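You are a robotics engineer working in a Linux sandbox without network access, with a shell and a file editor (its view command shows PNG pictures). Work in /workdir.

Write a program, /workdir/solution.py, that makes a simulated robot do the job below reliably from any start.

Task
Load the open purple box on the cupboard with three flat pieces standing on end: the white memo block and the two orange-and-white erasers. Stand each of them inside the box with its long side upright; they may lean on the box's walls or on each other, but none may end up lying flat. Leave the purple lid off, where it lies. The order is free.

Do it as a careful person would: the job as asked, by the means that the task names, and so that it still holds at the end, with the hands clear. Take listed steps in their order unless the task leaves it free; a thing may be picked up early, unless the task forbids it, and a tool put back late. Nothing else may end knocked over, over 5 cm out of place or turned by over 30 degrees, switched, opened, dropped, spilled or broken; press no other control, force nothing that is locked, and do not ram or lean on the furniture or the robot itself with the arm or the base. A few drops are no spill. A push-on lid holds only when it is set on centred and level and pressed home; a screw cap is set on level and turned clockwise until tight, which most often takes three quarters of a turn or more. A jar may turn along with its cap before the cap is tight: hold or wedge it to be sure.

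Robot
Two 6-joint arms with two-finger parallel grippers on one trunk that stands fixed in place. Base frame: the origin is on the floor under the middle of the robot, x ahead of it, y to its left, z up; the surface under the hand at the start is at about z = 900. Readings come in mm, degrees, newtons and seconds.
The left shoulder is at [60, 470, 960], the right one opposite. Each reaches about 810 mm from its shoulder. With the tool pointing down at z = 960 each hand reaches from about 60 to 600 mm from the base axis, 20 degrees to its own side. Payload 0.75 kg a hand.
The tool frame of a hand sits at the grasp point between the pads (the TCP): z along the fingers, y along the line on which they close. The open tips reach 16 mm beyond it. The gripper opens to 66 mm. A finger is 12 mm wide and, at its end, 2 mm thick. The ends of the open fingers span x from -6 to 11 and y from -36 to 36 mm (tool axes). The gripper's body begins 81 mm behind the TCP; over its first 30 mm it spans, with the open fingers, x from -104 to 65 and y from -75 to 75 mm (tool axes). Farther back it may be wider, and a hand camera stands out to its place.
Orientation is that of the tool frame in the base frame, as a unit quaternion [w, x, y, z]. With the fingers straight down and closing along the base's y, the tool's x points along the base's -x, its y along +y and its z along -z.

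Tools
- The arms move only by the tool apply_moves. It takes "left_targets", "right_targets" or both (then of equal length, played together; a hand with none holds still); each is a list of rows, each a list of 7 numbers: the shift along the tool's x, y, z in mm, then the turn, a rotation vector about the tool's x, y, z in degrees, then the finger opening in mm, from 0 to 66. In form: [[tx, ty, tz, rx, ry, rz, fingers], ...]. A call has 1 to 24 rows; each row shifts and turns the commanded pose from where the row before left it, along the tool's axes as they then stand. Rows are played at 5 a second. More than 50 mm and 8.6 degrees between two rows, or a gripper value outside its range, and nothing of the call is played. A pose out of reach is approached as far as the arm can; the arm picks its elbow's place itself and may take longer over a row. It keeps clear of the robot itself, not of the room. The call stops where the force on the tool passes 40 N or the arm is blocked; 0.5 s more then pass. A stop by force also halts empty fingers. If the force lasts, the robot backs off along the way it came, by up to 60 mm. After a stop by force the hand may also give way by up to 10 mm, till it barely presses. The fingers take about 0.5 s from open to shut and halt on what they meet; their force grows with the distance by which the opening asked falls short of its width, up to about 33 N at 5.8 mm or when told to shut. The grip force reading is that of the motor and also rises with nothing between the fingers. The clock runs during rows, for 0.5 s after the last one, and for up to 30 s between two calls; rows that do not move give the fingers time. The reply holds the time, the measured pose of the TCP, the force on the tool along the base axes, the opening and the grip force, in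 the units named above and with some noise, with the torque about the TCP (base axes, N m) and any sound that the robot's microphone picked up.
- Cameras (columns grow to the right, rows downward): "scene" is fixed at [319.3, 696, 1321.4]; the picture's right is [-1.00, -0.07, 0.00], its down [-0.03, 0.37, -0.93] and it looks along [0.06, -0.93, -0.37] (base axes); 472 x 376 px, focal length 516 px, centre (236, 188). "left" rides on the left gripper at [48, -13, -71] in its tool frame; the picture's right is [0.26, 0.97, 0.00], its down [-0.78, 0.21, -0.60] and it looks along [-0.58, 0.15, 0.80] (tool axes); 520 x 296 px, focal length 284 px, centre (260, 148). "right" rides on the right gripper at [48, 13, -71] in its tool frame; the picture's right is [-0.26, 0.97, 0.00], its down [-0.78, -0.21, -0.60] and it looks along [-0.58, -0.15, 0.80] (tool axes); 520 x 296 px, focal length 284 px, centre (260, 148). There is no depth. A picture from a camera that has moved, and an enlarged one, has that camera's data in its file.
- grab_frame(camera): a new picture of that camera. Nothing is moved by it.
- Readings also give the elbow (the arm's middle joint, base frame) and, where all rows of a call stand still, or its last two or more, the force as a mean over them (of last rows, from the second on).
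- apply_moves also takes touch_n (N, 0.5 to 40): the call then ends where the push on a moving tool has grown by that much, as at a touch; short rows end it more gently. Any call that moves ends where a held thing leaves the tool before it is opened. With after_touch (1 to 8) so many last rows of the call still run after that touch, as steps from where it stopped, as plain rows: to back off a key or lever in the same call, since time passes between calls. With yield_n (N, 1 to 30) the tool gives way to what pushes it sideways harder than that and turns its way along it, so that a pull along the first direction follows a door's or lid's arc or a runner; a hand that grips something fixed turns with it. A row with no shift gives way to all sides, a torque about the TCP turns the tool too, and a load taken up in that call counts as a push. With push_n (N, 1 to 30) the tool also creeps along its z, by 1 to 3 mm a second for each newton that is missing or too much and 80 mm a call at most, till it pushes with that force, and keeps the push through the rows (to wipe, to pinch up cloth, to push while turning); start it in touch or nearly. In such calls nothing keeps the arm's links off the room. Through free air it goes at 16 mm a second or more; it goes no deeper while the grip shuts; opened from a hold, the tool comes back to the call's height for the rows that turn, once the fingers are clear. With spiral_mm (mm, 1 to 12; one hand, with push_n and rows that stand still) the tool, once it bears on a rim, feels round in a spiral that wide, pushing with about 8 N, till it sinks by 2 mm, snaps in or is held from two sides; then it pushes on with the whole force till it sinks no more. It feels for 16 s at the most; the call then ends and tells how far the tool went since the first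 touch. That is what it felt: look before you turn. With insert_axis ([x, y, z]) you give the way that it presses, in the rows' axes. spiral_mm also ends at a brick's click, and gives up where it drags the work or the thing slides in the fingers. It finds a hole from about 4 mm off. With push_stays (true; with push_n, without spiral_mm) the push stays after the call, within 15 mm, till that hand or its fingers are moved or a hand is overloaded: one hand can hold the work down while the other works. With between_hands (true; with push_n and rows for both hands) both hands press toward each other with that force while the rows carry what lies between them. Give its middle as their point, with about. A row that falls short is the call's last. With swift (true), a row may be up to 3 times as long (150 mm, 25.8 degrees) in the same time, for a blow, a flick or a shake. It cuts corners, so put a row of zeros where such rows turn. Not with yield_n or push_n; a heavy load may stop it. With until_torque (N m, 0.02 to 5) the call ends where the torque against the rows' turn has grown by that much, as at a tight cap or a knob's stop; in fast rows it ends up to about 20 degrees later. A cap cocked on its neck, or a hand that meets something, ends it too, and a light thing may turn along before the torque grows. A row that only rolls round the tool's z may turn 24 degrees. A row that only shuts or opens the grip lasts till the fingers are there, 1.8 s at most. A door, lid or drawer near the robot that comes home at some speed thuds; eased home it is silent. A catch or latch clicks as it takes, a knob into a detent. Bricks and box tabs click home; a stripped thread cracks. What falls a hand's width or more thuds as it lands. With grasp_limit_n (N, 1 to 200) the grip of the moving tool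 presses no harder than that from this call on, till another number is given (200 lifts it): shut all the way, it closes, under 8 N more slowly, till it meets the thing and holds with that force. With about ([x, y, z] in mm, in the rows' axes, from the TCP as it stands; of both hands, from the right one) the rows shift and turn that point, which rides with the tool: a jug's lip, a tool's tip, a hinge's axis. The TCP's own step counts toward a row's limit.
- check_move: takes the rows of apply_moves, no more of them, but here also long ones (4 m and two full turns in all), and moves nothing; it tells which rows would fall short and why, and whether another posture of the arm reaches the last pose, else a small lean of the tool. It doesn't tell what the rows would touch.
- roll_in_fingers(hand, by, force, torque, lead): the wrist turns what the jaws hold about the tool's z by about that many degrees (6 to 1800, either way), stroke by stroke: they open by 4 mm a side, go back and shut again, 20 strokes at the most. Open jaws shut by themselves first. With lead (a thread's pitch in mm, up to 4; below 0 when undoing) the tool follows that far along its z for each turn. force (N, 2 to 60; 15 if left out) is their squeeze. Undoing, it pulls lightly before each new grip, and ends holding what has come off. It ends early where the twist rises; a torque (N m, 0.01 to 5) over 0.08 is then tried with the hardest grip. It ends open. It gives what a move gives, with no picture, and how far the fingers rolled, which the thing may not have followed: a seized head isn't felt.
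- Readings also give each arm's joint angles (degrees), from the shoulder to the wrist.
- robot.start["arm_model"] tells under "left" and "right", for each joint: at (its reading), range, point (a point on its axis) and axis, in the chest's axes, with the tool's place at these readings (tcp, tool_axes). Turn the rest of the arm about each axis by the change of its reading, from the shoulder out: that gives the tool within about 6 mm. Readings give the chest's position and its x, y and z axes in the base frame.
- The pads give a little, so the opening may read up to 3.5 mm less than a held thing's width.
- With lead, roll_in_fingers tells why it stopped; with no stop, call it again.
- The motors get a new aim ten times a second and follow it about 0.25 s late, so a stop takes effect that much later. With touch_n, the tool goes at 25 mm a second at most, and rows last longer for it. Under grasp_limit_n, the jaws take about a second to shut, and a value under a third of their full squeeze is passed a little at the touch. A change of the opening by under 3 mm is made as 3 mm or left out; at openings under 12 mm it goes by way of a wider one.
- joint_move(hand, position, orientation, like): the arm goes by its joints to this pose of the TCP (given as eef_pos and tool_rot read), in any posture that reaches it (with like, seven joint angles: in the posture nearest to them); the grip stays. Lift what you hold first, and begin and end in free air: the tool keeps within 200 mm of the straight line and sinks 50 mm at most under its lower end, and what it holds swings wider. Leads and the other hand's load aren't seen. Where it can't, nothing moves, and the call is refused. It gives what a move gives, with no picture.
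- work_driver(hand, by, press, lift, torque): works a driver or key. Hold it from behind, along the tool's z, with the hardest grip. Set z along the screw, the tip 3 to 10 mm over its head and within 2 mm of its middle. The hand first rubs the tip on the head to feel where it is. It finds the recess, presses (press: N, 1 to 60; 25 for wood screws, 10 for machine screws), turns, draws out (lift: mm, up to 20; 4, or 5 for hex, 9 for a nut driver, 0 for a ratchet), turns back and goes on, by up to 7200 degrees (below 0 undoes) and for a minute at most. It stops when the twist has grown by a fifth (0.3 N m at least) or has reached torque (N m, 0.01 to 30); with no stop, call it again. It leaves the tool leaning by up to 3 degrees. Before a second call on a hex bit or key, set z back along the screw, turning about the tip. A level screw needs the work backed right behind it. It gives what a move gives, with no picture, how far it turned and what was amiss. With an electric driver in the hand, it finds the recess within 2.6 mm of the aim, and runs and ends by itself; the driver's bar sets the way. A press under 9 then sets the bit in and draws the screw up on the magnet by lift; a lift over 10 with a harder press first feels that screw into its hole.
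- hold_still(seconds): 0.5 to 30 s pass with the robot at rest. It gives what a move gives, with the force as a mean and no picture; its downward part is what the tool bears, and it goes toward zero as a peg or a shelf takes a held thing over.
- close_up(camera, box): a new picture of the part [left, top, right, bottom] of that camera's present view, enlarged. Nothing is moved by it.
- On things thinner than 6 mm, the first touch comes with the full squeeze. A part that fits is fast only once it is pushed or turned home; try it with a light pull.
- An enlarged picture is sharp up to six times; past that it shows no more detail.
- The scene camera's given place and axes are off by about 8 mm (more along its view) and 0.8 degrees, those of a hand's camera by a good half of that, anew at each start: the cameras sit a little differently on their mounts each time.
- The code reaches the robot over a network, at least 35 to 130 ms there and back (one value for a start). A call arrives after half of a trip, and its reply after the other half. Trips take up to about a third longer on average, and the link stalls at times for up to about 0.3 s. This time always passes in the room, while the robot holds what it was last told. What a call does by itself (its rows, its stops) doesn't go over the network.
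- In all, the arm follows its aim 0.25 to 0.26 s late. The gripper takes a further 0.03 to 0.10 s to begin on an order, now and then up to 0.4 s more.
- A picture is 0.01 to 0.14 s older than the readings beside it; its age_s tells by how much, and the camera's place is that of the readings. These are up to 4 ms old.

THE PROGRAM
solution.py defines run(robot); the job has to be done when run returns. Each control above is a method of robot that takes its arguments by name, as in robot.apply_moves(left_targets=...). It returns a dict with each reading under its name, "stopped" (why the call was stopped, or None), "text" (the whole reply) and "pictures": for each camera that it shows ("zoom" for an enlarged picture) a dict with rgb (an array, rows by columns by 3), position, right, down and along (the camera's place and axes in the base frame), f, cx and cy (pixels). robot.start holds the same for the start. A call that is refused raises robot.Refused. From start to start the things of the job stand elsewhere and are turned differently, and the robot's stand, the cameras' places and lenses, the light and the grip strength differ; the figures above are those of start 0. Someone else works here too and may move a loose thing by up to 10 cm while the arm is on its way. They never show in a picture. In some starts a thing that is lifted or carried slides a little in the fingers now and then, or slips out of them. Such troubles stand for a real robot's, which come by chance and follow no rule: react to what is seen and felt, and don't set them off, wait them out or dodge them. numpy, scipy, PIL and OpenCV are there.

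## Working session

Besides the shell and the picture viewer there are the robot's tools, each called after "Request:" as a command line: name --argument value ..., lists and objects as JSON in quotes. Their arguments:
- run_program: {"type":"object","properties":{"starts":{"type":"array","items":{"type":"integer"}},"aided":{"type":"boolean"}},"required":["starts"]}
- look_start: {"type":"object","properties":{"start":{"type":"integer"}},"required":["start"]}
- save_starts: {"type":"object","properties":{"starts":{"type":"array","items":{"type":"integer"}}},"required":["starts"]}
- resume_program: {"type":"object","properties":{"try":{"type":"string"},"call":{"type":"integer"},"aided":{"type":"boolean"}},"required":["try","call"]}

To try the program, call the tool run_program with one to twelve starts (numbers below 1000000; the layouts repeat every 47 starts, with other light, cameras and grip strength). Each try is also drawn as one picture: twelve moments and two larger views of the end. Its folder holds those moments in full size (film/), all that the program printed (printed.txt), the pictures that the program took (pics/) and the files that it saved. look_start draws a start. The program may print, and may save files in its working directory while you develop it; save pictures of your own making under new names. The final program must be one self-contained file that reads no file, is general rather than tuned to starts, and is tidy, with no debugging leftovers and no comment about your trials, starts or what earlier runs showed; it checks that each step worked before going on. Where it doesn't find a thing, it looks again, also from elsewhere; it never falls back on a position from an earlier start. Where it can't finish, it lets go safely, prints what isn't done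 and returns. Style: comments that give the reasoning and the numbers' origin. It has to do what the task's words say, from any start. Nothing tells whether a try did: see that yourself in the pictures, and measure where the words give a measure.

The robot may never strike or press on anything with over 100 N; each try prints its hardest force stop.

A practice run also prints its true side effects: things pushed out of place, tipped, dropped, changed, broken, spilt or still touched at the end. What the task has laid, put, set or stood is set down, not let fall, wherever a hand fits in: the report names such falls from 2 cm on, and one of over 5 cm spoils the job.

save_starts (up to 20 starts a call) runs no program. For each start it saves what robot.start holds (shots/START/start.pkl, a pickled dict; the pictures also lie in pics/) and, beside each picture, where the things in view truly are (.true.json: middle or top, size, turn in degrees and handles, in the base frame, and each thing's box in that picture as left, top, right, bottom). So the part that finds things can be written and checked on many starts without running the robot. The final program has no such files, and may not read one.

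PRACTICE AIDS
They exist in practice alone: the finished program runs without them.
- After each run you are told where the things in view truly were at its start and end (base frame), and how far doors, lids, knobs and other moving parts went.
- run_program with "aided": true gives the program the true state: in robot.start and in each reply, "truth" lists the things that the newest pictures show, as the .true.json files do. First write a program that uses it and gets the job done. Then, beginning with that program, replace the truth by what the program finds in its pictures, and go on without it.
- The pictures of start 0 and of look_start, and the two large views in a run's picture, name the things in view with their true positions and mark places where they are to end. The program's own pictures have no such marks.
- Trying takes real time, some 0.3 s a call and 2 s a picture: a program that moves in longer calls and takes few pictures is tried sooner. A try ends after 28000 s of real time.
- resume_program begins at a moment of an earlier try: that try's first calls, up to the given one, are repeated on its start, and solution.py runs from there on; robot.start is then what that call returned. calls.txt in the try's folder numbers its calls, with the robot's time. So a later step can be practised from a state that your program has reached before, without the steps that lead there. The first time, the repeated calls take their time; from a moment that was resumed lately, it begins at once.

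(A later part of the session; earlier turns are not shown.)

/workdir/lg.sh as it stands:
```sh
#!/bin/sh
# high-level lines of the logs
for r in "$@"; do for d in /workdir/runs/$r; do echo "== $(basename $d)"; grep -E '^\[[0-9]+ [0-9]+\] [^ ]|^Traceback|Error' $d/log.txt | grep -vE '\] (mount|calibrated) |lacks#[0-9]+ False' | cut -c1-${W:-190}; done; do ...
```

```bash
cd /workdir && ls && cp -r src src_v13 && wc -l src/*.py && awk 'length>120' src/*.py | head && W=170 ./lg.sh '059_*' | head -150
```

```text
build.sh
chk.py
dev
fallback_024.py
final_045.py
lg.sh
mont.py
pics
runs
shots
solution.py
src
src_v1
src_v10
src_v11
src_v12
src_v2
src_v3
src_v4
src_v5
src_v6
src_v7
src_v8
src_v9
start0
summ.py
tile.py
   106 src/a_head.py
    76 src/b_shapes.py
   374 src/c_vision.py
   275 src/d_arm.py
    89 src/e_world.py
   424 src/f_plan.py
   294 src/g_scout.py
   521 src/h_job.py
  2159 total
== 059_start516
[54 58] LOOK FAILED #17 box
[178 173] DRAW [554.6 -58.5 905.8] yaw 94.1 tilt 0.0 -> [ 465.1 -103.3] open 43
[194 222] drawn [ 465.7 -101.8  905.7] yaw 94.0 tilt 0.3
[226 251] SLIDE [ 588.4 -203.1  928.8] yaw 55.1 tilt 0.2 -> [-70.   0.] head 55 tilt 20 cost -4.2
[250 297] slid [ 518.7 -202.6  928.3] yaw 53.9 tilt 0.2 [-68.8  -1.5   0. ]
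[282 327] PICK memo block right 1 37.5 cost 2.0
[301 363] hoist [[701.0, -234.0, 960.0], [661.0, -234.0, 960.0], [661.0, -234.0, 1040.0]] 0.8s
[306 368] LAY [515.5 -40.  919.6]
[306 368] hoist [[511.0, -40.0, 960.0], [531.0, -60.0, 960.0], [531.0, -60.0, 1040.0]] 0.0s
[318 384] lowered [ 1.7 -0.  -0.6  0.2 -0.6  0.4]
[318 384] let go [552.6 -39.3 907. ] yaw 1.3 tilt 0.4 q [57. 60.]
[326 393] SLIDE [ 518.7 -202.6  928.3] yaw 53.9 tilt 0.2 -> [68.8  1.5] head 54 tilt 20 cost 0.0
[348 432] slid [ 585.1 -202.5  928.9] yaw 53.9 tilt 0.1 [-2.4 -1.5  0. ]
[348 432] PICK eraser right 1 32.5 cost 0.2
[363 467] hoist [[385.0, -96.0, 957.0], [545.0, -96.0, 957.0], [545.0, -96.0, 1037.0]] 0.0s
[381 488] LOOK FAILED #129 box
[389 498] lowered [ 2.  -1.5  4.2 -0.5 -1.3  0.2]
[389 498] let go [ 605.7 -240.1  938.9] yaw 133.4 tilt 87.8 q [65. 72.]
[398 506] PUT done m[547,-39,907] t0; e[461,-102,906] t0; e[599,-239,935] t90;
[430 542] PICK eraser right 1 20.0 cost 0.1
[447 562] hoist [[469.0, -128.0, 957.0], [469.0, -168.0, 957.0], [469.0, -168.0, 1037.0]] 0.0s
[452 567] LAY [ 436.8 -100.   919.6]
[452 567] hoist [[434.0, -100.0, 957.0], [454.0, -140.0, 957.0], [454.0, -140.0, 1037.0]] 0.0s
[462 583] lowered [ 0.9 -0.1 -1.2  0.3 -0.5  0. ]
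[462 583] let go [ 461.7 -100.3  904.7] yaw 0.2 tilt 0.6 q [79. 62.]
[470 592] PICK eraser right 1 37.5 cost 0.3
[484 616] hold#166 True 0.90/0.61 [ 0.7  1.3 -1.8 -1.3  1.  -1.4] at [ 458.  -100.9  907.1] yaw 1.9 tilt 0.7 w 21.0 m[547,-39,907] t0; e[456,-101,906] t0; e[599,-239,935]
[485 618] hoist [[428.0, -99.0, 958.0], [448.0, -139.0, 958.0], [448.0, -139.0, 1038.0]] 0.0s
[517 655] lowered [ 2.1  2.6  2.8  1.3 -1.  -0.3]
[517 655] let go [ 594.  -160.2  938.4] yaw -125.6 tilt 88.1 q [83. 36.]
[526 664] PUT done m[547,-39,907] t0; e[586,-161,935] t90; e[598,-239,935] t90;
[526 664] PICK memo block right 1 32.5 cost -1.4
[541 680] hoist [[508.0, -50.0, 1040.0]] 0.0s
[565 706] lowered [ 1.   0.9  0.1  0.6 -0.4  0. ]
[565 706] let go [ 598.6 -183.3  945.5] yaw -127.3 tilt 88.7 q [88. 34.]
[574 715] PUT done m[592,-184,945] t90; e[587,-160,935] t90; e[599,-239,935] t90;
[580 718] standing#208 False eras None [ 606.5 -240.   934.7] lean 1
[581 718] fallen#209 False None [ 606.5 -240.   934.7] yaw -171.5 tilt 89.4
[582 718] standing#210 False eras None [ 594.2 -159.6  935.1] lean 2
[583 718] fallen#211 False None [ 594.2 -159.6  935.1] yaw -39.4 tilt 89.9
[591 722] standing#217 False eras None [ 606.  -239.8  934.6] lean 1
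[592 722] fallen#218 False None [ 606.  -239.8  934.6] yaw 173.8 tilt 89.2
[594 722] standing#220 False eras None [ 593.8 -159.4  935.3] lean 2
[595 722] fallen#221 False None [ 593.8 -159.4  935.3] yaw -37.9 tilt 90.0
[602 727] standing#226 False eras 0.61/1.00 [ 593.8 -159.4  935.1] lean 2
[603 727] fallen#227 False 0.61/1.00 [ 593.8 -159.4  935.1] yaw -40.4 tilt 89.9
[609 733] standing#231 False eras None [ 594.4 -159.1  935.1] lean 2
[610 733] fallen#232 False None [ 594.4 -159.1  935.1] yaw -38.1 tilt 90.0
[615 739] standing#235 False eras 0.75/0.78 [ 593.7 -159.3  935.3] lean 2
[616 739] fallen#236 False 0.75/0.78 [ 593.7 -159.3  935.3] yaw -41.5 tilt 89.9
[623 747] standing#239 False eras 0.78/0.87 [ 593.5 -159.7  935.8] lean 2
[624 747] fallen#240 False 0.78/0.87 [ 593.5 -159.7  935.8] yaw -28.2 tilt 90.3
[630 753] inspected, unseen []
== 059_start751
[157 158] SLIDE [ 587.3 -201.3  928.3] yaw 55.0 tilt 0.1 -> [-94.   34.2] head 55 tilt 20 cost -5.0
[182 208] slid [ 495.4 -168.2  928.3] yaw 55.1 tilt 0.5 [-91.4  32.2   0. ]
[214 238] PICK memo block right 1 37.5 cost 1.1
[235 271] hoist [[700.0, -233.0, 960.0], [640.0, -193.0, 960.0], [640.0, -193.0, 1040.0]] 0.0s
[240 276] LAY [583.5  -2.2 919.6]
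[240 276] hoist [[558.0, -25.0, 1040.0]] 0.0s
[247 285] STOP time_s: 285.3
[247 285] TROUBLE in send the right arm stopped in row 4 (right hand): the force on the tool passed its limit at 40 N (the readings are from after the stop); the commande
[250 288] inched right [-1.   1.6 -0.8  0.3 -0.1 -0.2]
[251 290] lowered [-0.3  2.4 -1.2  0.4 -0.5  0.3]
[251 290] let go [608.4  22.1 906.7] yaw 41.0 tilt 0.5 q [35. 53.]
[253 293] STOP time_s: 293.2
[253 293] TROUBLE in send the right arm stopped in row 4 (right hand): the force on the tool passed its limit at 40 N (the readings are from after the stop); the commande
[260 300] inched right [-1.  -1.9 -8.  -0.1  0.7 -0.2]
[298 334] SLIDE [ 495.4 -168.2  928.3] yaw 55.1 tilt 0.5 -> [ 91.4 -32.2] head 55 tilt 20 cost 0.0
[327 392] slid [ 591.  -198.1  928.9] yaw 54.7 tilt 0.3 [4.3 2.4 0. ]
[359 422] DRAW [554.7 -57.4 905.8] yaw 94.1 tilt 0.0 -> [474.9 -63.1] open 43
[375 470] drawn [475.9 -63.  905.9] yaw 93.8 tilt 0.4
[375 470] PICK eraser right 1 32.5 cost 0.2
[392 507] hoist [[385.0, -94.0, 957.0], [465.0, -154.0, 957.0], [465.0, -154.0, 1037.0]] 0.0s
[397 512] hold#124 True 0.91/0.64 [ 1.9  0.7 -2.5 -1.1  0.5 -0.3] at [ 481.2 -139.  1023.4] yaw 49.6 tilt 1.3 w 20.9 m[604,22,907] t0; e[471,-63,906] t0; e[478,-138,1023]
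[409 526] LOOK FAILED #132 box
[419 538] lowered [ 1.9  1.5  2.   0.8 -0.5 -0.4]
[419 538] let go [ 621.2 -172.3  937.4] yaw -126.8 tilt 87.4 q [80. 35.]
[428 548] PUT done m[604,22,907] t0; e[471,-63,906] t0; e[615,-173,935] t90;
[428 548] PICK eraser right 1 30.0 cost 1.8
[443 573] hoist [[478.0, -93.0, 958.0], [478.0, -173.0, 958.0], [478.0, -173.0, 1038.0]] 0.1s
[448 578] hold#147 True 0.99/0.60 [ 2.1  0.9 -2.6 -1.1  0.8 -0.9] at [ 478.  -147.9 1028.4] yaw 94.4 tilt 1.7 w 20.9 m[604,22,907] t0; e[473,-146,1029] t1; e[615,-173,935
[461 593] LOOK FAILED #155 box
[469 603] lowered [ 3.1  0.2  2.8 -0.5 -1.3  0.6]
[469 603] let go [ 618.9 -225.5  937.7] yaw 137.6 tilt 87.9 q [61. 71.]
[478 612] PUT done m[604,22,907] t0; e[613,-224,935] t90; e[615,-173,935] t90;
[478 612] PICK memo block right 1 40.0 cost 0.2
[493 626] hoist [[563.0, -18.0, 1040.0]] 0.0s
[517 652] lowered [-1.1  1.5  0.2  0.3 -0.3  0. ]
[517 652] let go [ 602.5 -178.7  945.2] yaw -121.8 tilt 88.4 q [80. 40.]
[526 660] PUT done m[597,-179,945] t90; e[614,-224,935] t90; e[616,-173,935] t90;
[535 663] standing#190 False eras 0.86/1.00 [ 620.9 -173.1  935.4] lean 0
[536 663] fallen#191 False 0.86/1.00 [ 620.9 -173.1  935.4] yaw -85.4 tilt 89.7
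[542 667] standing#195 False eras None [ 621.6 -173.   934.9] lean 0
[543 667] fallen#196 False None [ 621.6 -173.   934.9] yaw 6.6 tilt 90.0
[549 672] standing#200 False eras None [ 621.9 -172.7  934.7] lean 0
[550 672] fallen#201 False None [ 621.9 -172.7  934.7] yaw -17.0 tilt 90.1
[556 678] standing#205 False eras None [ 621.4 -172.9  934.6] lean 0
[557 678] fallen#206 False None [ 621.4 -172.9  934.6] yaw -76.8 tilt 89.8
[563 684] standing#210 False eras None [ 621.4 -172.8  934.6] lean 0
[564 684] fallen#211 False None [ 621.4 -172.8  934.6] yaw -41.7 tilt 90.0
[571 692] standing#214 False eras 0.74/0.90 [ 621.  -173.5  935.4] lean 0
[572 692] fallen#215 False 0.74/0.90 [ 621.  -173.5  935.4] yaw -1.0 tilt 90.2
[578 698] standing#219 False eras None [ 621.3 -173.8  934.4] lean 0
[579 698] fallen#220 False None [ 621.3 -173.8  934.4] yaw -46.6 tilt 90.0
[612 738] inspected, unseen ['eraser']
== 059_start798
[171 162] DRAW [555.  -58.  905.8] yaw 94.1 tilt 0.0 -> [475.2 -63.7] open 43
[189 204] drawn [604.7 -41.2 906. ] yaw 86.0 tilt 0.2
[221 232] SLIDE [ 587.6 -202.4  928.7] yaw 55.0 tilt 0.1 -> [-94.   34.2] head 55 tilt 20 cost -4.9
[244 278] slid [ 492.7 -168.3  928.8] yaw 54.6 tilt 0.5 [-93.7  32.5   0. ]
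[276 307] PICK memo block right 1 37.5 cost 1.2
[295 335] hoist [[701.0, -233.0, 960.0], [641.0, -193.0, 960.0], [641.0, -193.0, 1040.0]] 0.0s
[297 337] STOP time_s: 336.9
[297 337] TROUBLE in send the right arm stopped in row 1 (right hand): the held thing left the tool; the commanded pose is now the measured one
[297 337] RECOVER m[714,-221,907] t0; e[601,-41,906] t0; e[400,-71,906] t0;
[354 389] PICK memo block right 1 35.0 cost 0.8
[371 416] hoist [[688.0, -242.0, 960.0], [628.0, -202.0, 960.0], [628.0, -202.0, 1040.0]] 0.0s
[376 421] hold#128 True 0.94/0.80 [ 1.   0.2  1.6 -0.2  3.2 -0.2] at [ 656.4 -180.6 1024.5] yaw 34.5 tilt 3.1 w 57.0 m[650,-181,1025] t3; e[601,-41,906] t0; e[400,-71,906
[376 421] LAY [486.  -10.  919.7]
[376 421] hoist [[475.0, -20.0, 1040.0]] 0.0s
[379 424] hold#130 True 0.95/0.80 [ 1.8  0.   2.3 -0.   4.5 -0.2] at [ 506.4  -18.5 1022.1] yaw 0.1 tilt 8.4 w 57.0 m[500,-19,1023] t9; e[601,-41,906] t0; e[400,-71,906] 
[385 434] lowered [ 1.1  0.7 -7.3  0.4 -0.3  0.1]
[385 434] let go [521.1  -9.3 905.4] yaw -0.1 tilt 7.4 q [51. 66.]
[393 444] SLIDE [ 492.7 -168.3  928.8] yaw 54.6 tilt 0.5 -> [ 93.7 -32.5] head 55 tilt 20 cost 0.0
[416 487] slid [ 584.6 -200.2  929. ] yaw 54.7 tilt 0.2 [-1.2  0.3  0. ]
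[416 487] PICK eraser right 1 32.5 cost 0.1
[431 513] hoist [[385.0, -95.0, 957.0], [485.0, -55.0, 957.0], [485.0, -55.0, 1037.0]] 0.0s
[449 531] LOOK FAILED #154 box
[457 541] lowered [ 1.6  0.6  1.2 -0.1 -0.8  0.3]
[457 541] let go [ 611.  -228.1  935.7] yaw 137.2 tilt 87.2 q [63. 72.]
[466 549] PUT done m[515,-10,907] t0; e[601,-41,906] t0; e[603,-226,935] t90;
[498 578] PICK memo block right 1 32.5 cost -2.3
[515 603] hoist [[484.0, -9.0, 960.0], [484.0, -69.0, 960.0], [484.0, -69.0, 1040.0]] 0.0s
[518 608] STOP time_s: 607.5
[518 608] TROUBLE in send the right arm stopped in row 6 (right hand): the held thing left the tool; the commanded pose is now the measured one
[518 608] RECOVER m[476,-71,907] t0; e[601,-41,906] t0; e[603,-226,935] t90;
[557 645] DRAW [604.7 -41.2 906. ] yaw 86.0 tilt 0.2 -> [571.9  -3.5] open 7
[573 676] STOP time_s: 676.5
[573 676] TROUBLE in send the right arm stopped in row 7 (right hand): the force on the tool passed its limit at 40 N (the readings are from after the stop); the commande
[580 684] inched right [ 0.7 -0.   6.9  0.5 -0.9 -0.1]
[581 685] STOP time_s: 685.0
[581 685] TROUBLE in send the right arm stopped in row 5 (right hand): the force on the tool passed its limit at 40 N (the readings are from after the stop); the commande
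[620 723] inched right [ 1.2 -3.4 -4.3 -0.6  0.4 -0.3]
[626 730] drawn [615.4 -30.1 905.8] yaw 86.5 tilt 0.6
[658 760] DRAW [615.4 -30.1 905.8] yaw 86.5 tilt 0.6 -> [570.4  -8.2] open 7
[670 792] STOP time_s: 791.7
[670 792] TROUBLE in send the right arm stopped in row 5 (right hand): the force on the tool passed its limit at 40 N (the readings are from after the stop); the commande
[672 793] STOP time_s: 793.4
```

```bash
cd /workdir && cat src/a_head.py src/b_shapes.py
```

```text
"""Stand the memo block and the two erasers on end in the open purple box.

A piece that lies flat is pinched across its width near one end, with the hand leaning towards
the other end.  Rolled over by half a turn and leant a little further, the same grasp holds the
piece upright, and the fingers stay above the box's rim while it is set down.

The joint readings are off by some degrees, so each arm is first calibrated by looking at the box
from several postures, and every grasp and placing is aimed from a fresh, close picture.

Lengths are in mm and angles in degrees.  A pose is a 4 x 4 matrix, in the base frame unless its
name or description says otherwise.
"""
import copy
import functools
import itertools
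from collections import namedtuple

import cv2
import numpy as np
from scipy.spatial.transform import Rotation

TABLE = 900.0           # height of the cupboard's top, from the robot's description
AREA = np.array([(250, -400), (800, 450)])      # corners of what the arms can reach at that height
DEG = np.pi / 180


class Trouble(Exception):
    """A step did not work; the message says what was seen or felt."""


class Overload(Trouble):
    """A move was stopped by the force reading."""


# ----------------------------------------------------------------------------------- geometry

def rot_y(angle):
    c, s = np.cos(angle * DEG), np.sin(angle * DEG)
    return np.array([[c, 0, s], [0, 1, 0], [-s, 0, c]])


def rot_z(angle):
    c, s = np.cos(angle * DEG), np.sin(angle * DEG)
    return np.array([[c, -s, 0], [s, c, 0], [0, 0, 1]])


def turn(vector):
    return Rotation.from_rotvec(vector, degrees=True).as_matrix()


def turn_vector(rotation):
    return Rotation.from_matrix(rotation).as_rotvec(degrees=True)


def pose(rotation=np.eye(3), place=(0, 0, 0)):
    matrix = np.eye(4)
    matrix[:3, :3], matrix[:3, 3] = rotation, place
    return matrix


def inverse(frame):
    return pose(frame[:3, :3].T, -frame[:3, :3].T @ frame[:3, 3])


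def carry(frame, points):
    """Points given in the frame, in the axes that the frame itself is given in."""
    return points @ frame[:3, :3].T + frame[:3, 3]


def shifted(frame, shift):
    return pose(frame[:3, :3], frame[:3, 3] + shift)


def nudged(frame, change):
    """The frame shifted by change[:3] and turned about its own origin by change[3:]."""
    return pose(turn(change[3:]) @ frame[:3, :3], frame[:3, 3] + change[:3])


def difference(frame, start):
    """The change that nudges start onto frame."""
    return np.r_[frame[:3, 3] - start[:3, 3], turn_vector(frame[:3, :3] @ start[:3, :3].T)]


def both_blocks(rotation):
    """Turns a change (shift and turn) into other axes."""
    return np.kron(np.eye(2), rotation)


def bearing(vector):
    return np.arctan2(vector[1], vector[0]) / DEG


def wrapped(angle, period=360):
    return (angle + period / 2) % period - period / 2


def ramp(value, zero, one):
    return np.clip((value - zero) / (one - zero), 0, 1)


def tool_pose(place, heading, tilt, roll=0):
    """Fingers down, then leant by tilt to point along heading; the camera is underneath at
    roll 0 and on top at roll 180."""
    return pose(rot_z(heading) @ rot_y(180 - tilt) @ rot_z(roll), place)


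# ------------------------------------------------------------------------------------- shapes
# Sizes were measured by fitting these models to enlarged pictures.  The frame of a thing sits in
# its middle, with x along its length and z across its thickness (the box's: upwards).

def rounded_rectangle(width, depth, radius, steps=4):
    arc = np.linspace(0, np.pi / 2, steps)
    corners = [(1, 1), (-1, 1), (-1, -1), (1, -1)]
    return np.vstack([np.c_[x * (width / 2 - radius) + radius * np.cos(arc + i * np.pi / 2),
                            y * (depth / 2 - radius) + radius * np.sin(arc + i * np.pi / 2)]
                      for i, (x, y) in enumerate(corners)])


def layers(*rings):
    """Corner points of a solid from (outline, height) pairs."""
    return np.vstack([np.c_[ring, np.full(len(ring), height)] for ring, height in rings])


def cuboid(size):
    return np.array(list(itertools.product((-.5, .5), repeat=3))) * size


def rounded_cuboid(size, radius):
    length, width, thickness = size
    rings = []
    for end, angle in itertools.product((-1, 1), (0, 45 * DEG, 90 * DEG)):
        inset = radius * (1 - np.cos(angle))
        rings.append((rounded_rectangle(length - 2 * inset, width - 2 * inset, radius - inset + .01, 3),
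                      end * (thickness / 2 - radius + radius * np.sin(angle))))
    return layers(*rings)


# size: the bounding box; hull: corner points; colour: of the hull's outline;
# symmetry: the turn about z after which it looks the same; sleeve: a band round it, or None.
Kind = namedtuple("Kind", "name size hull colour symmetry sleeve")
Sleeve = namedtuple("Sleeve", "section start end")

BOX_WALL, BOX_FLOOR, BOX_CORNER = 3.0, 4.0, 7.7
BOX = Kind("box", np.array([100, 102, 58.5]),
           layers((rounded_rectangle(100, 102, BOX_CORNER), 29.25), (rounded_rectangle(100, 102, BOX_CORNER), -24.35),
                  (rounded_rectangle(97.1, 99.1, 6.2), -27.8), (rounded_rectangle(90.2, 92.2, 2.8), -29.25)),
           "purple", 180, None)
MEMO = Kind("memo block", np.array([82, 58, 14.2]), cuboid([82, 58, 14.2]), "white", 180, None)
ERASER = Kind("eraser", np.array([61.6, 22, 11.6]), rounded_cuboid([61.6, 21.6, 11.2], 1.5), "white", 360,
              Sleeve(np.array([(11, 5.8), (-11, 5.8), (-11, -5.8), (11, -5.8)]), -29.3, 8.3))
# A dropped piece may come to rest on its narrow side.
MEMO_ON_EDGE = MEMO._replace(size=MEMO.size[[0, 2, 1]], hull=MEMO.hull[:, [0, 2, 1]])
ERASER_ON_EDGE = ERASER._replace(size=ERASER.size[[0, 2, 1]], hull=ERASER.hull[:, [0, 2, 1]],
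                                 sleeve=ERASER.sleeve._replace(section=ERASER.sleeve.section[::-1, ::-1]))


def lying(kind, x, y, yaw):
    return pose(rot_z(yaw), (x, y, TABLE + kind.size[2] / 2))


def upright(kind, end, heading, lean):
    """A piece on its foot at the origin, the face it lay on towards heading and leaning that way."""
    rotation = rot_z(heading) @ rot_y(lean) @ rot_y(90) @ np.diag([1, -1, -1]) @ rot_z(0 if end > 0 else 180)
    return pose(rotation, (0, 0, -(kind.hull @ rotation[2]).min()))


def is_upright(place):
    return abs(place[2, 0]) > np.cos(25 * DEG)


def resting(kind, end, x, y, yaw):
    """On the cupboard: flat if end is 0, or else on that end, its upper face turned to the robot."""
    return shifted(upright(kind, end, wrapped(yaw, 180), 0), (x, y, TABLE)) if end else lying(kind, x, y, yaw)


def finger(side, opening):
    """Corner points of a finger in the tool frame, as the hand camera shows it: a wedge."""
    sections = [(16, (-1.05, 8.9), (0, 1.8)), (-30, (-17.2, 18.1), (4.3, 21.9)),
                (-50, (-24.2, 22.1), (6.2, 30.6))]
    return np.array([(x, side * (opening / 2 + y), z) for z, xs, ys in sections for x in xs for y in ys])
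```

```bash
cd /workdir && W=200 ./lg.sh '059_start798' | sed -n '28,100p' | grep -v 'standing#\|fallen#'; cat runs/059_start798/printed.txt | tail -20
```

```text
[515 603] hoist [[484.0, -9.0, 960.0], [484.0, -69.0, 960.0], [484.0, -69.0, 1040.0]] 0.0s
[518 608] STOP time_s: 607.5
[518 608] TROUBLE in send the right arm stopped in row 6 (right hand): the held thing left the tool; the commanded pose is now the measured one
[518 608] RECOVER m[476,-71,907] t0; e[601,-41,906] t0; e[603,-226,935] t90;
[557 645] DRAW [604.7 -41.2 906. ] yaw 86.0 tilt 0.2 -> [571.9  -3.5] open 7
[573 676] STOP time_s: 676.5
[573 676] TROUBLE in send the right arm stopped in row 7 (right hand): the force on the tool passed its limit at 40 N (the readings are from after the stop); the commanded pose is now the measured one
[580 684] inched right [ 0.7 -0.   6.9  0.5 -0.9 -0.1]
[581 685] STOP time_s: 685.0
[581 685] TROUBLE in send the right arm stopped in row 5 (right hand): the force on the tool passed its limit at 40 N (the readings are from after the stop); the commanded pose is now the measured one
[620 723] inched right [ 1.2 -3.4 -4.3 -0.6  0.4 -0.3]
[626 730] drawn [615.4 -30.1 905.8] yaw 86.5 tilt 0.6
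[658 760] DRAW [615.4 -30.1 905.8] yaw 86.5 tilt 0.6 -> [570.4  -8.2] open 7
[670 792] STOP time_s: 791.7
[670 792] TROUBLE in send the right arm stopped in row 5 (right hand): the force on the tool passed its limit at 40 N (the readings are from after the stop); the commanded pose is now the measured one
[672 793] STOP time_s: 793.4
[672 793] TROUBLE in send the right arm stopped in row 1 (right hand): the force on the tool passed its limit at 40 N (the readings are from after the stop); the commanded pose is now the measured one
[673 794] STOP time_s: 794.5
[673 794] TROUBLE in send the right arm stopped in row 2 (right hand): the force on the tool passed its limit at 40 N (the readings are from after the stop); the commanded pose is now the measured one
[684 806] inched right [-1.6 -0.8  6.5 -0.1 -0.7 -0. ]
[691 818] drawn [537.   16.1 905.3] yaw 86.1 tilt 0.6
[691 818] PICK eraser right 1 37.5 cost 1.6
[707 839] hold#215 True 0.59/0.59 [-0.9 -0.2  1.9 -1.8  1.1 -0.9] at [537.9  18.5 904.7] yaw 87.9 tilt 0.8 w 20.9 m[476,-71,907] t0; e[532,17,906] t0; e[603,-226,935] t90;
[708 841] hoist [[513.0, -31.0, 1037.0]] 0.1s
[731 868] lowered [ 1.3  1.3  0.   0.8 -0.6 -0.4]
[731 868] let go [ 592.  -160.2  935.4] yaw -125.4 tilt 87.5 q [84. 36.]
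[740 877] PUT done m[476,-71,907] t0; e[584,-161,935] t90; e[603,-226,935] t90;
[740 877] PICK memo block right 1 32.5 cost -1.1
[755 892] hoist [[444.0, -72.0, 959.0], [464.0, -92.0, 959.0], [464.0, -92.0, 1039.0]] 0.0s
[765 906] hold#243 True 1.00/0.81 [ 0.2 -0.1  1.4 -0.   1.9  0.1] at [ 551.9 -143.9 1030.8] yaw 116.8 tilt 89.5 w 57.0 m[545,-143,1030] t89; e[584,-161,935] t90; e[603,-226,935] t90;
[780 919] lowered [ 1.  -1.1  0.2 -0.7 -0.8  0.1]
[780 919] let go [ 601.1 -212.8  945.4] yaw 152.5 tilt 89.0 q [59. 75.]
[789 928] PUT done m[594,-211,945] t90; e[585,-161,935] t90; e[604,-226,935] t90;
[875 1007] inspected, unseen ['eraser']
Trouble: the right arm stopped in row 1 (right hand): the held thing left the tool; the commanded pose is now the measured one.
Trouble: the right arm stopped in row 6 (right hand): the held thing left the tool; the commanded pose is now the measured one.
All three pieces were stood in the box. The last look did not show one eraser.
done t 1013.8 calls 879
```

```bash
cd /workdir && cat src/h_job.py
```

```text
# ----------------------------------------------------------------------------------- handling

GRIP = 28       # N; firm, since the pieces are pinched far from their middle
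DETOUR = 3      # the cost of handling a piece twice: as much as an elbow that is 24 degrees too straight
PINCH = np.array([4, 0, 12])      # the middle of the pinched patch, in the tool frame


class Job(Scout):

    def look_again(self, arm, piece):
        """From close by; a piece that is gone from there is forgotten, so that it is searched for."""
        before = piece.pose
        if not self.look(arm, piece, shown=.3):
            self.pieces.remove(piece)
            raise Trouble(f"the {piece.kind.name} is no longer where it was")
        if np.linalg.norm((piece.pose - before)[:2, 3]) > 15:
            raise Trouble(f"the {piece.kind.name} is not quite where it was")

    def is_held(self):
        return abs(self.load.arm.width - self.load.piece.kind.size[1]) < 4

    def check_hold(self):
        """Feels that the piece is still there, and measures how it sits in the fingers.
        Returns whether the picture showed that clearly."""
        arm, piece, hold, _ = self.load
        kind = piece.kind
        if not self.is_held():
            raise Trouble(f"the {kind.name} is not in the fingers")
        # Between the pads it can slide along x and z, and turn about y.
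        axes = both_blocks(arm.mount[:3, :3].T)
        spread = axes @ np.diag([4, 1, 4, 1, 6, 1]) ** 2 @ axes.T
        whole = self.view(arm, piece)
        close = self.enlarged(arm, piece, whole, inverse(arm.mount) @ hold)
        best, before = .68, inverse(arm.mount) @ hold
        for angle, slack in [(0, 1), (0, 4), (0, 10), (12, 6), (-12, 6), (25, 6), (-25, 6)]:
            guess = inverse(arm.mount) @ pose(rot_y(angle), PINCH - rot_y(angle) @ PINCH) @ hold
            rough = fit_thing(whole, kind, guess, spread, slack)
            fit = rough and fit_thing(close, kind, rough.seen, spread, min(slack, 2))
            if convincing(fit, best, .4):
                # A large slide is the less likely reading of a picture, so it has to fit all the better.
                worth = fit.match - np.abs(difference(fit.seen, before)).max() / 100
                if worth > best:
                    best, self.load = worth, self.load._replace(hold=arm.mount @ fit.seen)
            if best > .88:
                break
        return self.load.hold is not hold

    def hoist(self, plan):
        return plan_hoist(plan, self.load.piece.kind, self.load.hold, self.things(), self.chart)

    def pick(self, piece, plan):
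        """Takes the piece up, aiming afresh from each picture on the way to it."""
        arm, kind = plan.arm, piece.kind

        def aimed_afresh():
            fresh = plan_pick(arm, kind, piece.pose, plan.end, plan.tilt, self.things(piece), margin=0)
            if fresh is None:
                raise Trouble(f"the {kind.name} can't be taken as planned")
            return fresh

        arm.failed.append(plan.grasp)
        self.bring(arm, plan.look)
        arm.grip(open_for(kind))
        self.look_again(arm, piece)
        plan = aimed_afresh()
        arm.move(plan.over, 8)
        arm.settle(plan.over, 3, 6)
        self.look_again(arm, piece)
        plan = aimed_afresh()
        arm.move(plan.grasp, 6, free=False)
        for _ in range(2):
            if not arm.settle(plan.grasp, 2, 1.5):
                raise Trouble(f"the fingers do not get round the {kind.name}")
            self.look_again(arm, piece)
            plan = aimed_afresh()
            if np.linalg.norm((arm.tool() - plan.grasp)[:3, 3]) < 3:
                break
        arm.grip(0, grasp_limit_n=GRIP)
        # The pads centre the piece and turn it square to them.
        place = carry(inverse(arm.tool()), piece.pose[:3, 3]) * (1, 0, 1)
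        hold = pose(grasp_frame(kind, plan.end, plan.tilt)[:3, :3].T, place)
        self.load, piece.spot = Load(arm, piece, hold, plan), None
        self.check_hold()
        grasp = arm.failed.pop()
        self.chart.clear_under(piece)
        arm.move(plan.over, 8)
        for tool in self.hoist(plan):
            arm.move(tool)
        if not self.check_hold():
            arm.failed.append(grasp)
            raise Trouble(f"the {kind.name} does not sit in the fingers as it was taken")

    def foot_at(self, tool):
        """The height of the held piece's lowest point with the hand at this pose."""
        return carry(tool @ self.load.hold, self.load.piece.kind.hull)[:, 2].min()

    def press(self, down, step):
        """Straight down over the pose down, by steps of so many mm, until the hand sinks no more.
        It is left pressing with about as many newtons, since the arm yields by 1 mm a newton."""
        arm = self.load.arm
        for _ in range(4):
            before = arm.tool()[2, 3]
            arm.move(shifted(down, (0, 0, before - down[2, 3] - step)), 3, free=False)
            if before - arm.tool()[2, 3] < step / 4:
                break

    def lower(self, start, down):
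        """From start until the piece rests, which should be at down.  Returns False, with the hand
        back at start, if something stops it short of that."""
        arm, way, ground = self.load.arm, difference(start, down), self.foot_at(down)
        # In stages, so that the hand presses but little on anything that is in its way.
        for height in np.linspace(way[2], 10, int(way[2] / 25) + 2)[1:]:
            halt = nudged(down, way * height / way[2])
            arm.move(halt, 6, free=False)
            if height > 10 and arm.tool()[2, 3] > halt[2, 3] + 10:
                break
        else:
            arm.settle(halt, 2, 8)
            # Dropped by even a few mm, a piece on end may bounce over, so it is let go pressed down.
            self.press(down, 6)
            if self.foot_at(arm.tool()) > ground + 3:       # the joints' friction can swallow so short a step
                self.press(down, 10)
            # The hold is known to 5 mm in height; a piece that touches earlier must have slid.
            if self.foot_at(arm.tool()) > ground + 7:
                self.check_hold()
            if self.foot_at(arm.tool()) < ground + 8:
                return True
        arm.move(start, 8)
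        return False

    def let_go(self, opening):
        arm, piece, hold, _ = self.load
        piece.pose, self.load = arm.tool() @ hold, None
        arm.grip(opening)

    def lay(self, plan):
        """Lays the held piece flat on the cupboard, going the way of a Pick backwards."""
        arm, piece = self.load[:2]
        arm.failed.append(plan.grasp)
        way = self.hoist(plan)[::-1] + [plan.over, plan.grasp]
        self.travel(arm, way[0])
        self.check_hold()
        sag = max(0, TABLE - self.foot_at(plan.grasp))
        *way, over, down = (arm.within_reach(shifted(tool, (0, 0, sag)), 4) for tool in way[1:])
        for tool in way + [over]:
            arm.move(tool)
        if not self.lower(over, down):
            raise Trouble(f"something is under the {piece.kind.name}")
        arm.failed.pop()
        self.let_go(open_for(piece.kind))
        arm.move(over, 8)
        self.rise(arm)
        self.look_after(arm, piece, plan.look)

    def way_back(self):
        """The Pick by which the held piece was taken; if that has failed, one for bare wood near there."""
        arm, piece, _, pick = self.load
        kind, taken = piece.kind, pick.grasp @ inverse(grasp_frame(piece.kind, pick.end, pick.tilt))
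        if not arm.doubt(pick.grasp):
            return pick
        for skew, distance, angle in itertools.product(range(0, 360, 45), range(40, 200, 40), range(0, 360, 45)):
            place = lying(kind, *(taken[:2, 3] + rot_z(angle)[:2, 0] * distance), bearing(taken[:, 0]) + skew)
            plan = self.chart.has_room(kind, place) and plan_pick(arm, kind, place, pick.end, pick.tilt, self.things())
            if plan and not arm.doubt(plan.grasp):
                return plan
        return pick

    def look_after(self, arm, piece, tool):
        """Sees where a piece has got to; if it is not there, it is forgotten and searched for."""
        arm.grip(WIDE)
        self.travel(arm, arm.within_reach(tool))
        piece.pose = lying(piece.kind, *piece.pose[:2, 3], bearing(piece.pose[:, 0]))
        if not self.look(arm, piece):
            self.pieces.remove(piece)

    def draw(self, piece, plan):
        """Slides a piece along the cupboard with the fingertips."""
        arm, planned = plan.arm, piece.pose
        arm.failed.append(plan.start)
        self.bring(arm, plan.look)
        self.look_again(arm, piece)
        before = piece.pose
        look, over, start, finish, clear, place = (shifted(each, (before - planned)[:3, 3]) for each in plan[2:8])
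        arm.grip(plan.opening)
        arm.move(over, 8)
        arm.settle(over, 2, 3)
        piece.pose, piece.spot = place, None
        arm.move(start, 4, free=False)
        arm.move(finish, 5, free=False)
        arm.move(arm.within_reach(clear, 8), 10)
        self.look_after(arm, piece, shifted(look, (place - before)[:3, 3]))
        if np.linalg.norm((piece.pose - before)[:2, 3]) < 8:
            raise Trouble(f"the {piece.kind.name} does not slide")

    def see_box_afresh(self, arm):
        if not self.peer(arm, 0):
            self.find_box(arm)

    def slide_box(self, plan):
        """Slides the box along the cupboard, pinched by one wall so that it neither tips nor turns."""
        arm, before = plan.arm, self.box.pose
        arm.failed.append(plan.start)
        self.see_box_afresh(arm)
        off = difference(self.box.pose, before)
        if np.linalg.norm(off[:2]) > 10 or abs(wrapped(off[5], 90)) > 5:
            raise Trouble("the box is not quite where it was")
        start = shifted(plan.start, off[:3])
        self.travel(arm, shifted(start, (0, 0, 50)))
        arm.grip(ASTRIDE)
        arm.settle(shifted(start, (0, 0, 27)), 2, 4)
        arm.move(start, 4, free=False)
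        if not arm.settle(start, 2, 2):
            raise Trouble("the fingers do not get astride the box's wall")
        pinched = arm.tool()
        try:
            arm.grip(0, grasp_limit_n=GRIP / 2)
            arm.move(shifted(pinched, plan.shift), 2, free=False)
        finally:
            shift = (arm.tool() - pinched)[:3, 3] * (1, 1, 0)
            for thing in [self.box] + self.standing():
                thing.pose, thing.spot = shifted(thing.pose, shift), None
            self.slid = self.slid + shift
            arm.grip(ASTRIDE)
        arm.move(arm.within_reach(shifted(arm.tool(), (0, 0, 50)), 8), 8)
        arm.grip(WIDE)
        assumed = self.box.pose
        self.see_box_afresh(arm)
        self.slid = self.slid + (self.box.pose - assumed)[:3, 3] * (1, 1, 0)
        if np.linalg.norm((self.box.pose - before)[:2, 3]) < np.linalg.norm(plan.shift) / 2:
            raise Trouble("the box does not slide")

    def vantage(self, arm, ready):
        """A pose near ready from which the camera sees the box past the fingers and their load."""
        picture, axes = self.view(arm), rot_z(bearing(ready[:, 2]))

        def worth(tool):
            shown = picture.shows(carry(inverse(tool @ arm.mount) @ self.box.pose, BOX.hull))
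            return min(shown, .6) - np.linalg.norm((tool - ready)[:3, 3]) / 700

        shifts = itertools.product((0, -30, -60), (0, -45, 45, -90, 90), (0, 40))
        tools = (arm.within_reach(shifted(ready, axes @ shift)) for shift in shifts)
        return max((tool for tool in tools if tool is not None), key=worth)

    def sees_box(self, arm):
        """Close to it the hand may hide the box's outline; its colour still tells that it is there."""
        if self.look(arm, self.box, shown=.2):
            return True
        picture = self.view(arm, self.box)
        return not picture.lacks("purple", carry(inverse(picture.camera) @ self.box.pose, BOX.hull))

    def aim_into_box(self):
        """Brings the held piece over the box, until neither has shifted since the way in was planned."""
        arm, piece, _, pick = self.load
        kind = piece.kind

        def updated(plan, before):
            """The plan for the same place in the box as it is now seen, or None if that won't do."""
            shift = (self.box.pose - before)[:3, 3]
            if np.linalg.norm(shift) > 10 or abs(wrapped(bearing(self.box.pose[:, 0]) - bearing(before[:, 0]), 90)) > 4:
                return None
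            stand = plan.stand._replace(place=shifted(plan.stand.place, shift))
            return plan_put(arm, kind, self.load.hold, stand, self.things(), margin=0)

        for _ in range(5):
            places = stands(kind, pick.end, self.box, self.standing())
            plan, ideal = (best_put(arm, kind, hold, places, self.things())
                           for hold in (self.load.hold, inverse(grasp_frame(kind, pick.end, pick.tilt))))
            # At full reach, a piece that has sagged may only go where it is in the next one's way.
            if plan is None or (ideal and len(self.standing()) < 2 and plan.cost > ideal.cost + 1.5 * DETOUR):
                break
            self.travel(arm, self.vantage(arm, plan.ready))
            before, measured = self.box.pose, self.check_hold()
            if not self.look(arm, self.box, shown=.2):
                self.find_box(arm)
            plan = updated(plan, before)
            if plan is None:
                continue
            self.travel(arm, plan.ready)
            arm.move(plan.entry)
            before, measured = self.box.pose, self.check_hold() or measured
            fresh = measured and self.sees_box(arm) and updated(plan, before)
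            if fresh:
                return fresh
            arm.failed.append(plan.down)
            arm.move(plan.ready)
            if not measured:
                break
        raise Trouble(f"there is no way into the box with the {kind.name} as it is held")

    def put(self):
        """Stands the held piece in the box."""
        arm, piece = self.load[:2]
        for _ in range(3):
            plan = self.aim_into_box()
            arm.failed.append(plan.down)
            arm.move(plan.entry, 8)
            arm.settle(plan.entry, 3, 6)
            if self.lower(plan.entry, plan.down):
                break
            arm.move(plan.ready)
        else:
            raise Trouble(f"the {piece.kind.name} does not go down into the box")
        arm.failed.pop()
        self.let_go(release_for(piece.kind))
        piece.pose, piece.standing = self.on_foot(piece), True
        early = (0, 0, max(0, arm.tool()[2, 3] - plan.down[2, 3]))
        arm.move(arm.within_reach(shifted(plan.off, early), 4), 4)
        arm.move(plan.entry, 10)
        arm.move(plan.ready, 20)
        arm.grip(WIDE)
        self.look(arm, self.box, shown=.25)
        if not self.seen_standing(arm, piece):
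            self.inspect([piece])

    def box_floor(self):
        return self.box.pose[2, 3] - BOX.size[2] / 2 + BOX_FLOOR

    def on_foot(self, piece):
        """Where a piece that is let go nearly upright comes to stand on the box's floor."""
        up = piece.pose[:3, 0] * np.sign(piece.pose[2, 0])
        foot = piece.pose[:3, 3] - up * piece.kind.size[0] / 2
        height = self.box_floor() + piece.kind.size[0] / 2
        return pose(turn(np.cross(up, (0, 0, 1)) / DEG) @ piece.pose[:3, :3], (*foot[:2], height))

    def seen_standing(self, arm, piece):
        """Whether the picture shows the piece upright in the box, near where it was left."""
        kind, whole = piece.kind, self.view(arm, piece)
        guess = inverse(whole.camera) @ piece.pose
        if whole.shows(carry(guess, kind.hull)) < .25:
            return False
        close = self.view(arm, piece, whole, whole.project(carry(guess, cuboid(kind.size + 16))))
        for lean, slack in ((1.5, 2), (1.5, 5), (1.5, 10), (8, 7)):       # it may also have tipped against something
            spread = level_spread(whole, 5, 2, lean, 8)
            rough = fit_thing(whole, kind, guess, spread, slack)
            fit = rough and fit_thing(close, kind, rough.seen, spread, 2)
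            if convincing(fit, .6, .25):
                place = close.camera @ fit.seen
                if is_upright(place) and np.linalg.norm((place - piece.pose)[:3, 3]) < 15:
                    if fit.shown > .5:
                        piece.pose = shifted(place, (0, 0, self.box_floor() - carry(place, kind.hull)[:, 2].min()))
                    return True
        return False

    def seen_fallen(self, arm, piece):
        """Whether the picture shows the piece flat on the box's floor."""
        whole, middle = self.view(arm, piece), self.box.pose[:2, 3]
        for guess in search(whole, piece.kind, middle - 30, middle + 30):
            guess = shifted(guess, (0, 0, BOX_FLOOR))
            fit = fit_thing(whole, piece.kind, inverse(whole.camera) @ guess, level_spread(whole, 10, 1, 1, 10), 6)
            if lies_in(self.box, guess) and convincing(fit, .75, .6):
                piece.pose, piece.standing = whole.camera @ fit.seen, False
                return True
        return False

    def peer(self, arm, aside):
        """Looks into the box from as steeply above as the arm can reach; returns whether it is seen."""
        tools = (self.aimed(arm, self.box.pose[:3, 3], aside, tilt, 180) for tilt in range(35, 75, 5))
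        tool = next((tool for tool in tools if tool is not None), None)
        if tool is not None:
            self.bring(arm, tool)
        return tool is not None and self.look(arm, self.box, shown=.25)

    def inspect(self, pieces):
        """Looks into the box from several sides until each of pieces has been seen in it.
        One that isn't is looked for elsewhere; returns those that are nowhere to be seen."""
        unseen = list(pieces)
        for arm, aside in itertools.product(self.working(), (0, 40, -40, 20, -20)):
            if unseen and self.peer(arm, aside):
                unseen = [piece for piece in unseen
                          if not (self.seen_standing(arm, piece) or self.seen_fallen(arm, piece))]
        if unseen:
            self.pieces = [piece for piece in self.pieces if piece not in unseen]
            self.sweep(self.working(), LYING, [OVERLOOKS])
            # What is not found lying anywhere is most likely hidden behind another piece.
            for piece in list(unseen):
                if self.missing(piece.kind):
                    self.pieces.append(piece)
                else:
                    unseen.remove(piece)
        return unseen

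    def rise(self, arm):
        """Straight up, as far as the arm can, till the hand is clear of everything low."""
        here = arm.tool()
        high = arm.within_reach(shifted(here, (0, 0, TABLE + 160 - here[2, 3])), 12)
        if high is not None and here[2, 3] < TABLE + 150:
            arm.move(high, 15)

    def recover(self):
        """After a trouble: what is still held is laid down, and the hands go up."""
        if self.load:
            arm, piece = self.load[:2]
            arm.rest()
            if self.is_held():
                self.rise(arm)
                self.lay(self.way_back())
            else:
                self.pieces.remove(piece)
                self.load = None
                if arm.tool()[2, 3] < TABLE + 40:       # it may be pinched askew
                    arm.grip(max(open_for(piece.kind), min(WIDE, arm.width + 8)))
        for arm in self.arms:
            self.rise(arm)
            if arm.opening < WIDE:
                arm.grip(WIDE)

    def carry_out(self, piece, plan):
        if isinstance(plan, Pick):
            self.pick(piece, plan)
            self.put()
        elif isinstance(plan, Relay):
            self.pick(piece, plan.pick)
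            self.lay(plan.lay)
        elif isinstance(plan, Draw):
            self.draw(piece, plan)
        else:
            self.slide_box(plan)

    def make_way(self, waiting):
        """Fetches a piece from where the filled box would keep the hand from it; if need be, the box
        is slid aside for that, and back afterwards.  Returns whether there was anything to do."""
        arms, aside = self.working(), np.linalg.norm(self.slid) > 10
        home = self.box.moved(-self.slid) if aside else self.box
        for piece in waiting:
            kind, place = piece.kind, piece.pose
            if any_picks(arms, kind, place, []) and not any_picks(arms, kind, place, [filled(home)]):
                self.make_chart()
                self.chart.clear_under(piece)
                options = Options(arms, piece, home, self.things(piece))
                plan = options.relay(self.chart) or options.draw(self.chart)
                # The box is slid from its own place only, so that it goes back over wood that was seen bare.
                if not plan and not aside:
                    plan = options.slide(self.chart)
                if plan:
                    self.carry_out(piece, plan)
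                    return True
        if aside:
            plan = plan_slide(arms, self.box, -self.slid, self.things())
            if plan is None:
                raise Trouble("the box can't be slid back")
            self.slide_box(plan)
        return aside

    def advance(self, waiting):
        """Takes one piece a step further: into the box if an arm can do that with one grasp."""
        stale = True
        # The erasers go first, to the far side, where the memo block before them fences them in.
        for name in sorted({piece.kind.name for piece in waiting}, key=[ERASER.name, MEMO.name].index):
            options = [Options(self.working(), piece, self.box, self.things(piece))
                       for piece in waiting if piece.kind.name == name]
            directs = [each.direct(each.piece.pose) for each in options]
            plans = [(pick and each.wary(pick, self.chart), each.piece, 0) for each, pick in zip(options, directs)]
            if not any(plan and plan.cost < 2 * DETOUR for plan, _, _ in plans):
                if stale:
                    self.make_chart()
                    stale = False
                for each in options:
                    self.chart.clear_under(each.piece)
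                    detour = each.relay(self.chart) or each.draw(self.chart)
                    plans.append((detour, each.piece, DETOUR))
            plan, piece, _ = min(plans, key=lambda entry: entry[0].cost + entry[2] if entry[0] else np.inf)
            if plan:
                return self.carry_out(piece, plan)
        self.pieces = self.standing()       # perhaps they are not quite as they were seen
        raise Trouble(f"neither arm can get at the {waiting[0].kind.name}")

    def step(self):
        """Does the next thing that is needed.  At the end returns what there is to report."""
        if self.chart is None:
            self.get_bearings()
        complete = self.sweep(self.working(), LYING) or self.sweep(self.working(), UPENDED)
        waiting = [piece for piece in self.pieces if not piece.standing]
        for piece in waiting:
            # Only upright fingers get down between the walls, and with those the arms don't reach so far.
            if lies_in(self.box, piece.pose):
                return f"One {piece.kind.name} has fallen in the box, where the fingers can't get at it."
        if self.make_way(waiting):
            return None
        if waiting:
            return self.advance(waiting)
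        if not complete:
            raise Trouble("a piece is nowhere to be seen")
        unseen = self.inspect(self.pieces)
        if len(self.standing()) < 3:
            return None
        return "All three pieces were stood in the box." + "".join(
            f" The last look did not show one {piece.kind.name}." for piece in unseen)

    def do(self):
        report, troubles, upset = None, [], False
        for _ in range(60):
            stood = len(self.standing())
            try:
                if upset:
                    self.recover()
                    upset = False
                # Give up once the same thing has gone wrong six times, or too much has.
                if report or len(troubles) > 20 or any(troubles.count(each) > 5 for each in troubles):
                    for arm in self.arms:
                        self.park(arm)
                    break
                report = self.step()
                if len(self.standing()) > stood:
                    troubles.clear()
            except (Trouble, self.robot.Refused) as trouble:
                print(f"Trouble: {trouble}.")
                troubles.append(str(trouble))
                upset = True
        left = [MEMO.name, ERASER.name, ERASER.name]
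        for piece in self.standing():
            left.remove(piece.kind.name)
        if report:
            print(report)
        if left:
            print(f"Not done: not standing in the box: {', '.join(left)}.")
        if np.linalg.norm(self.slid) > 20:
            print("Not done: the box has not been slid back to its place.")


def run(robot):
    Job(robot).do()
```

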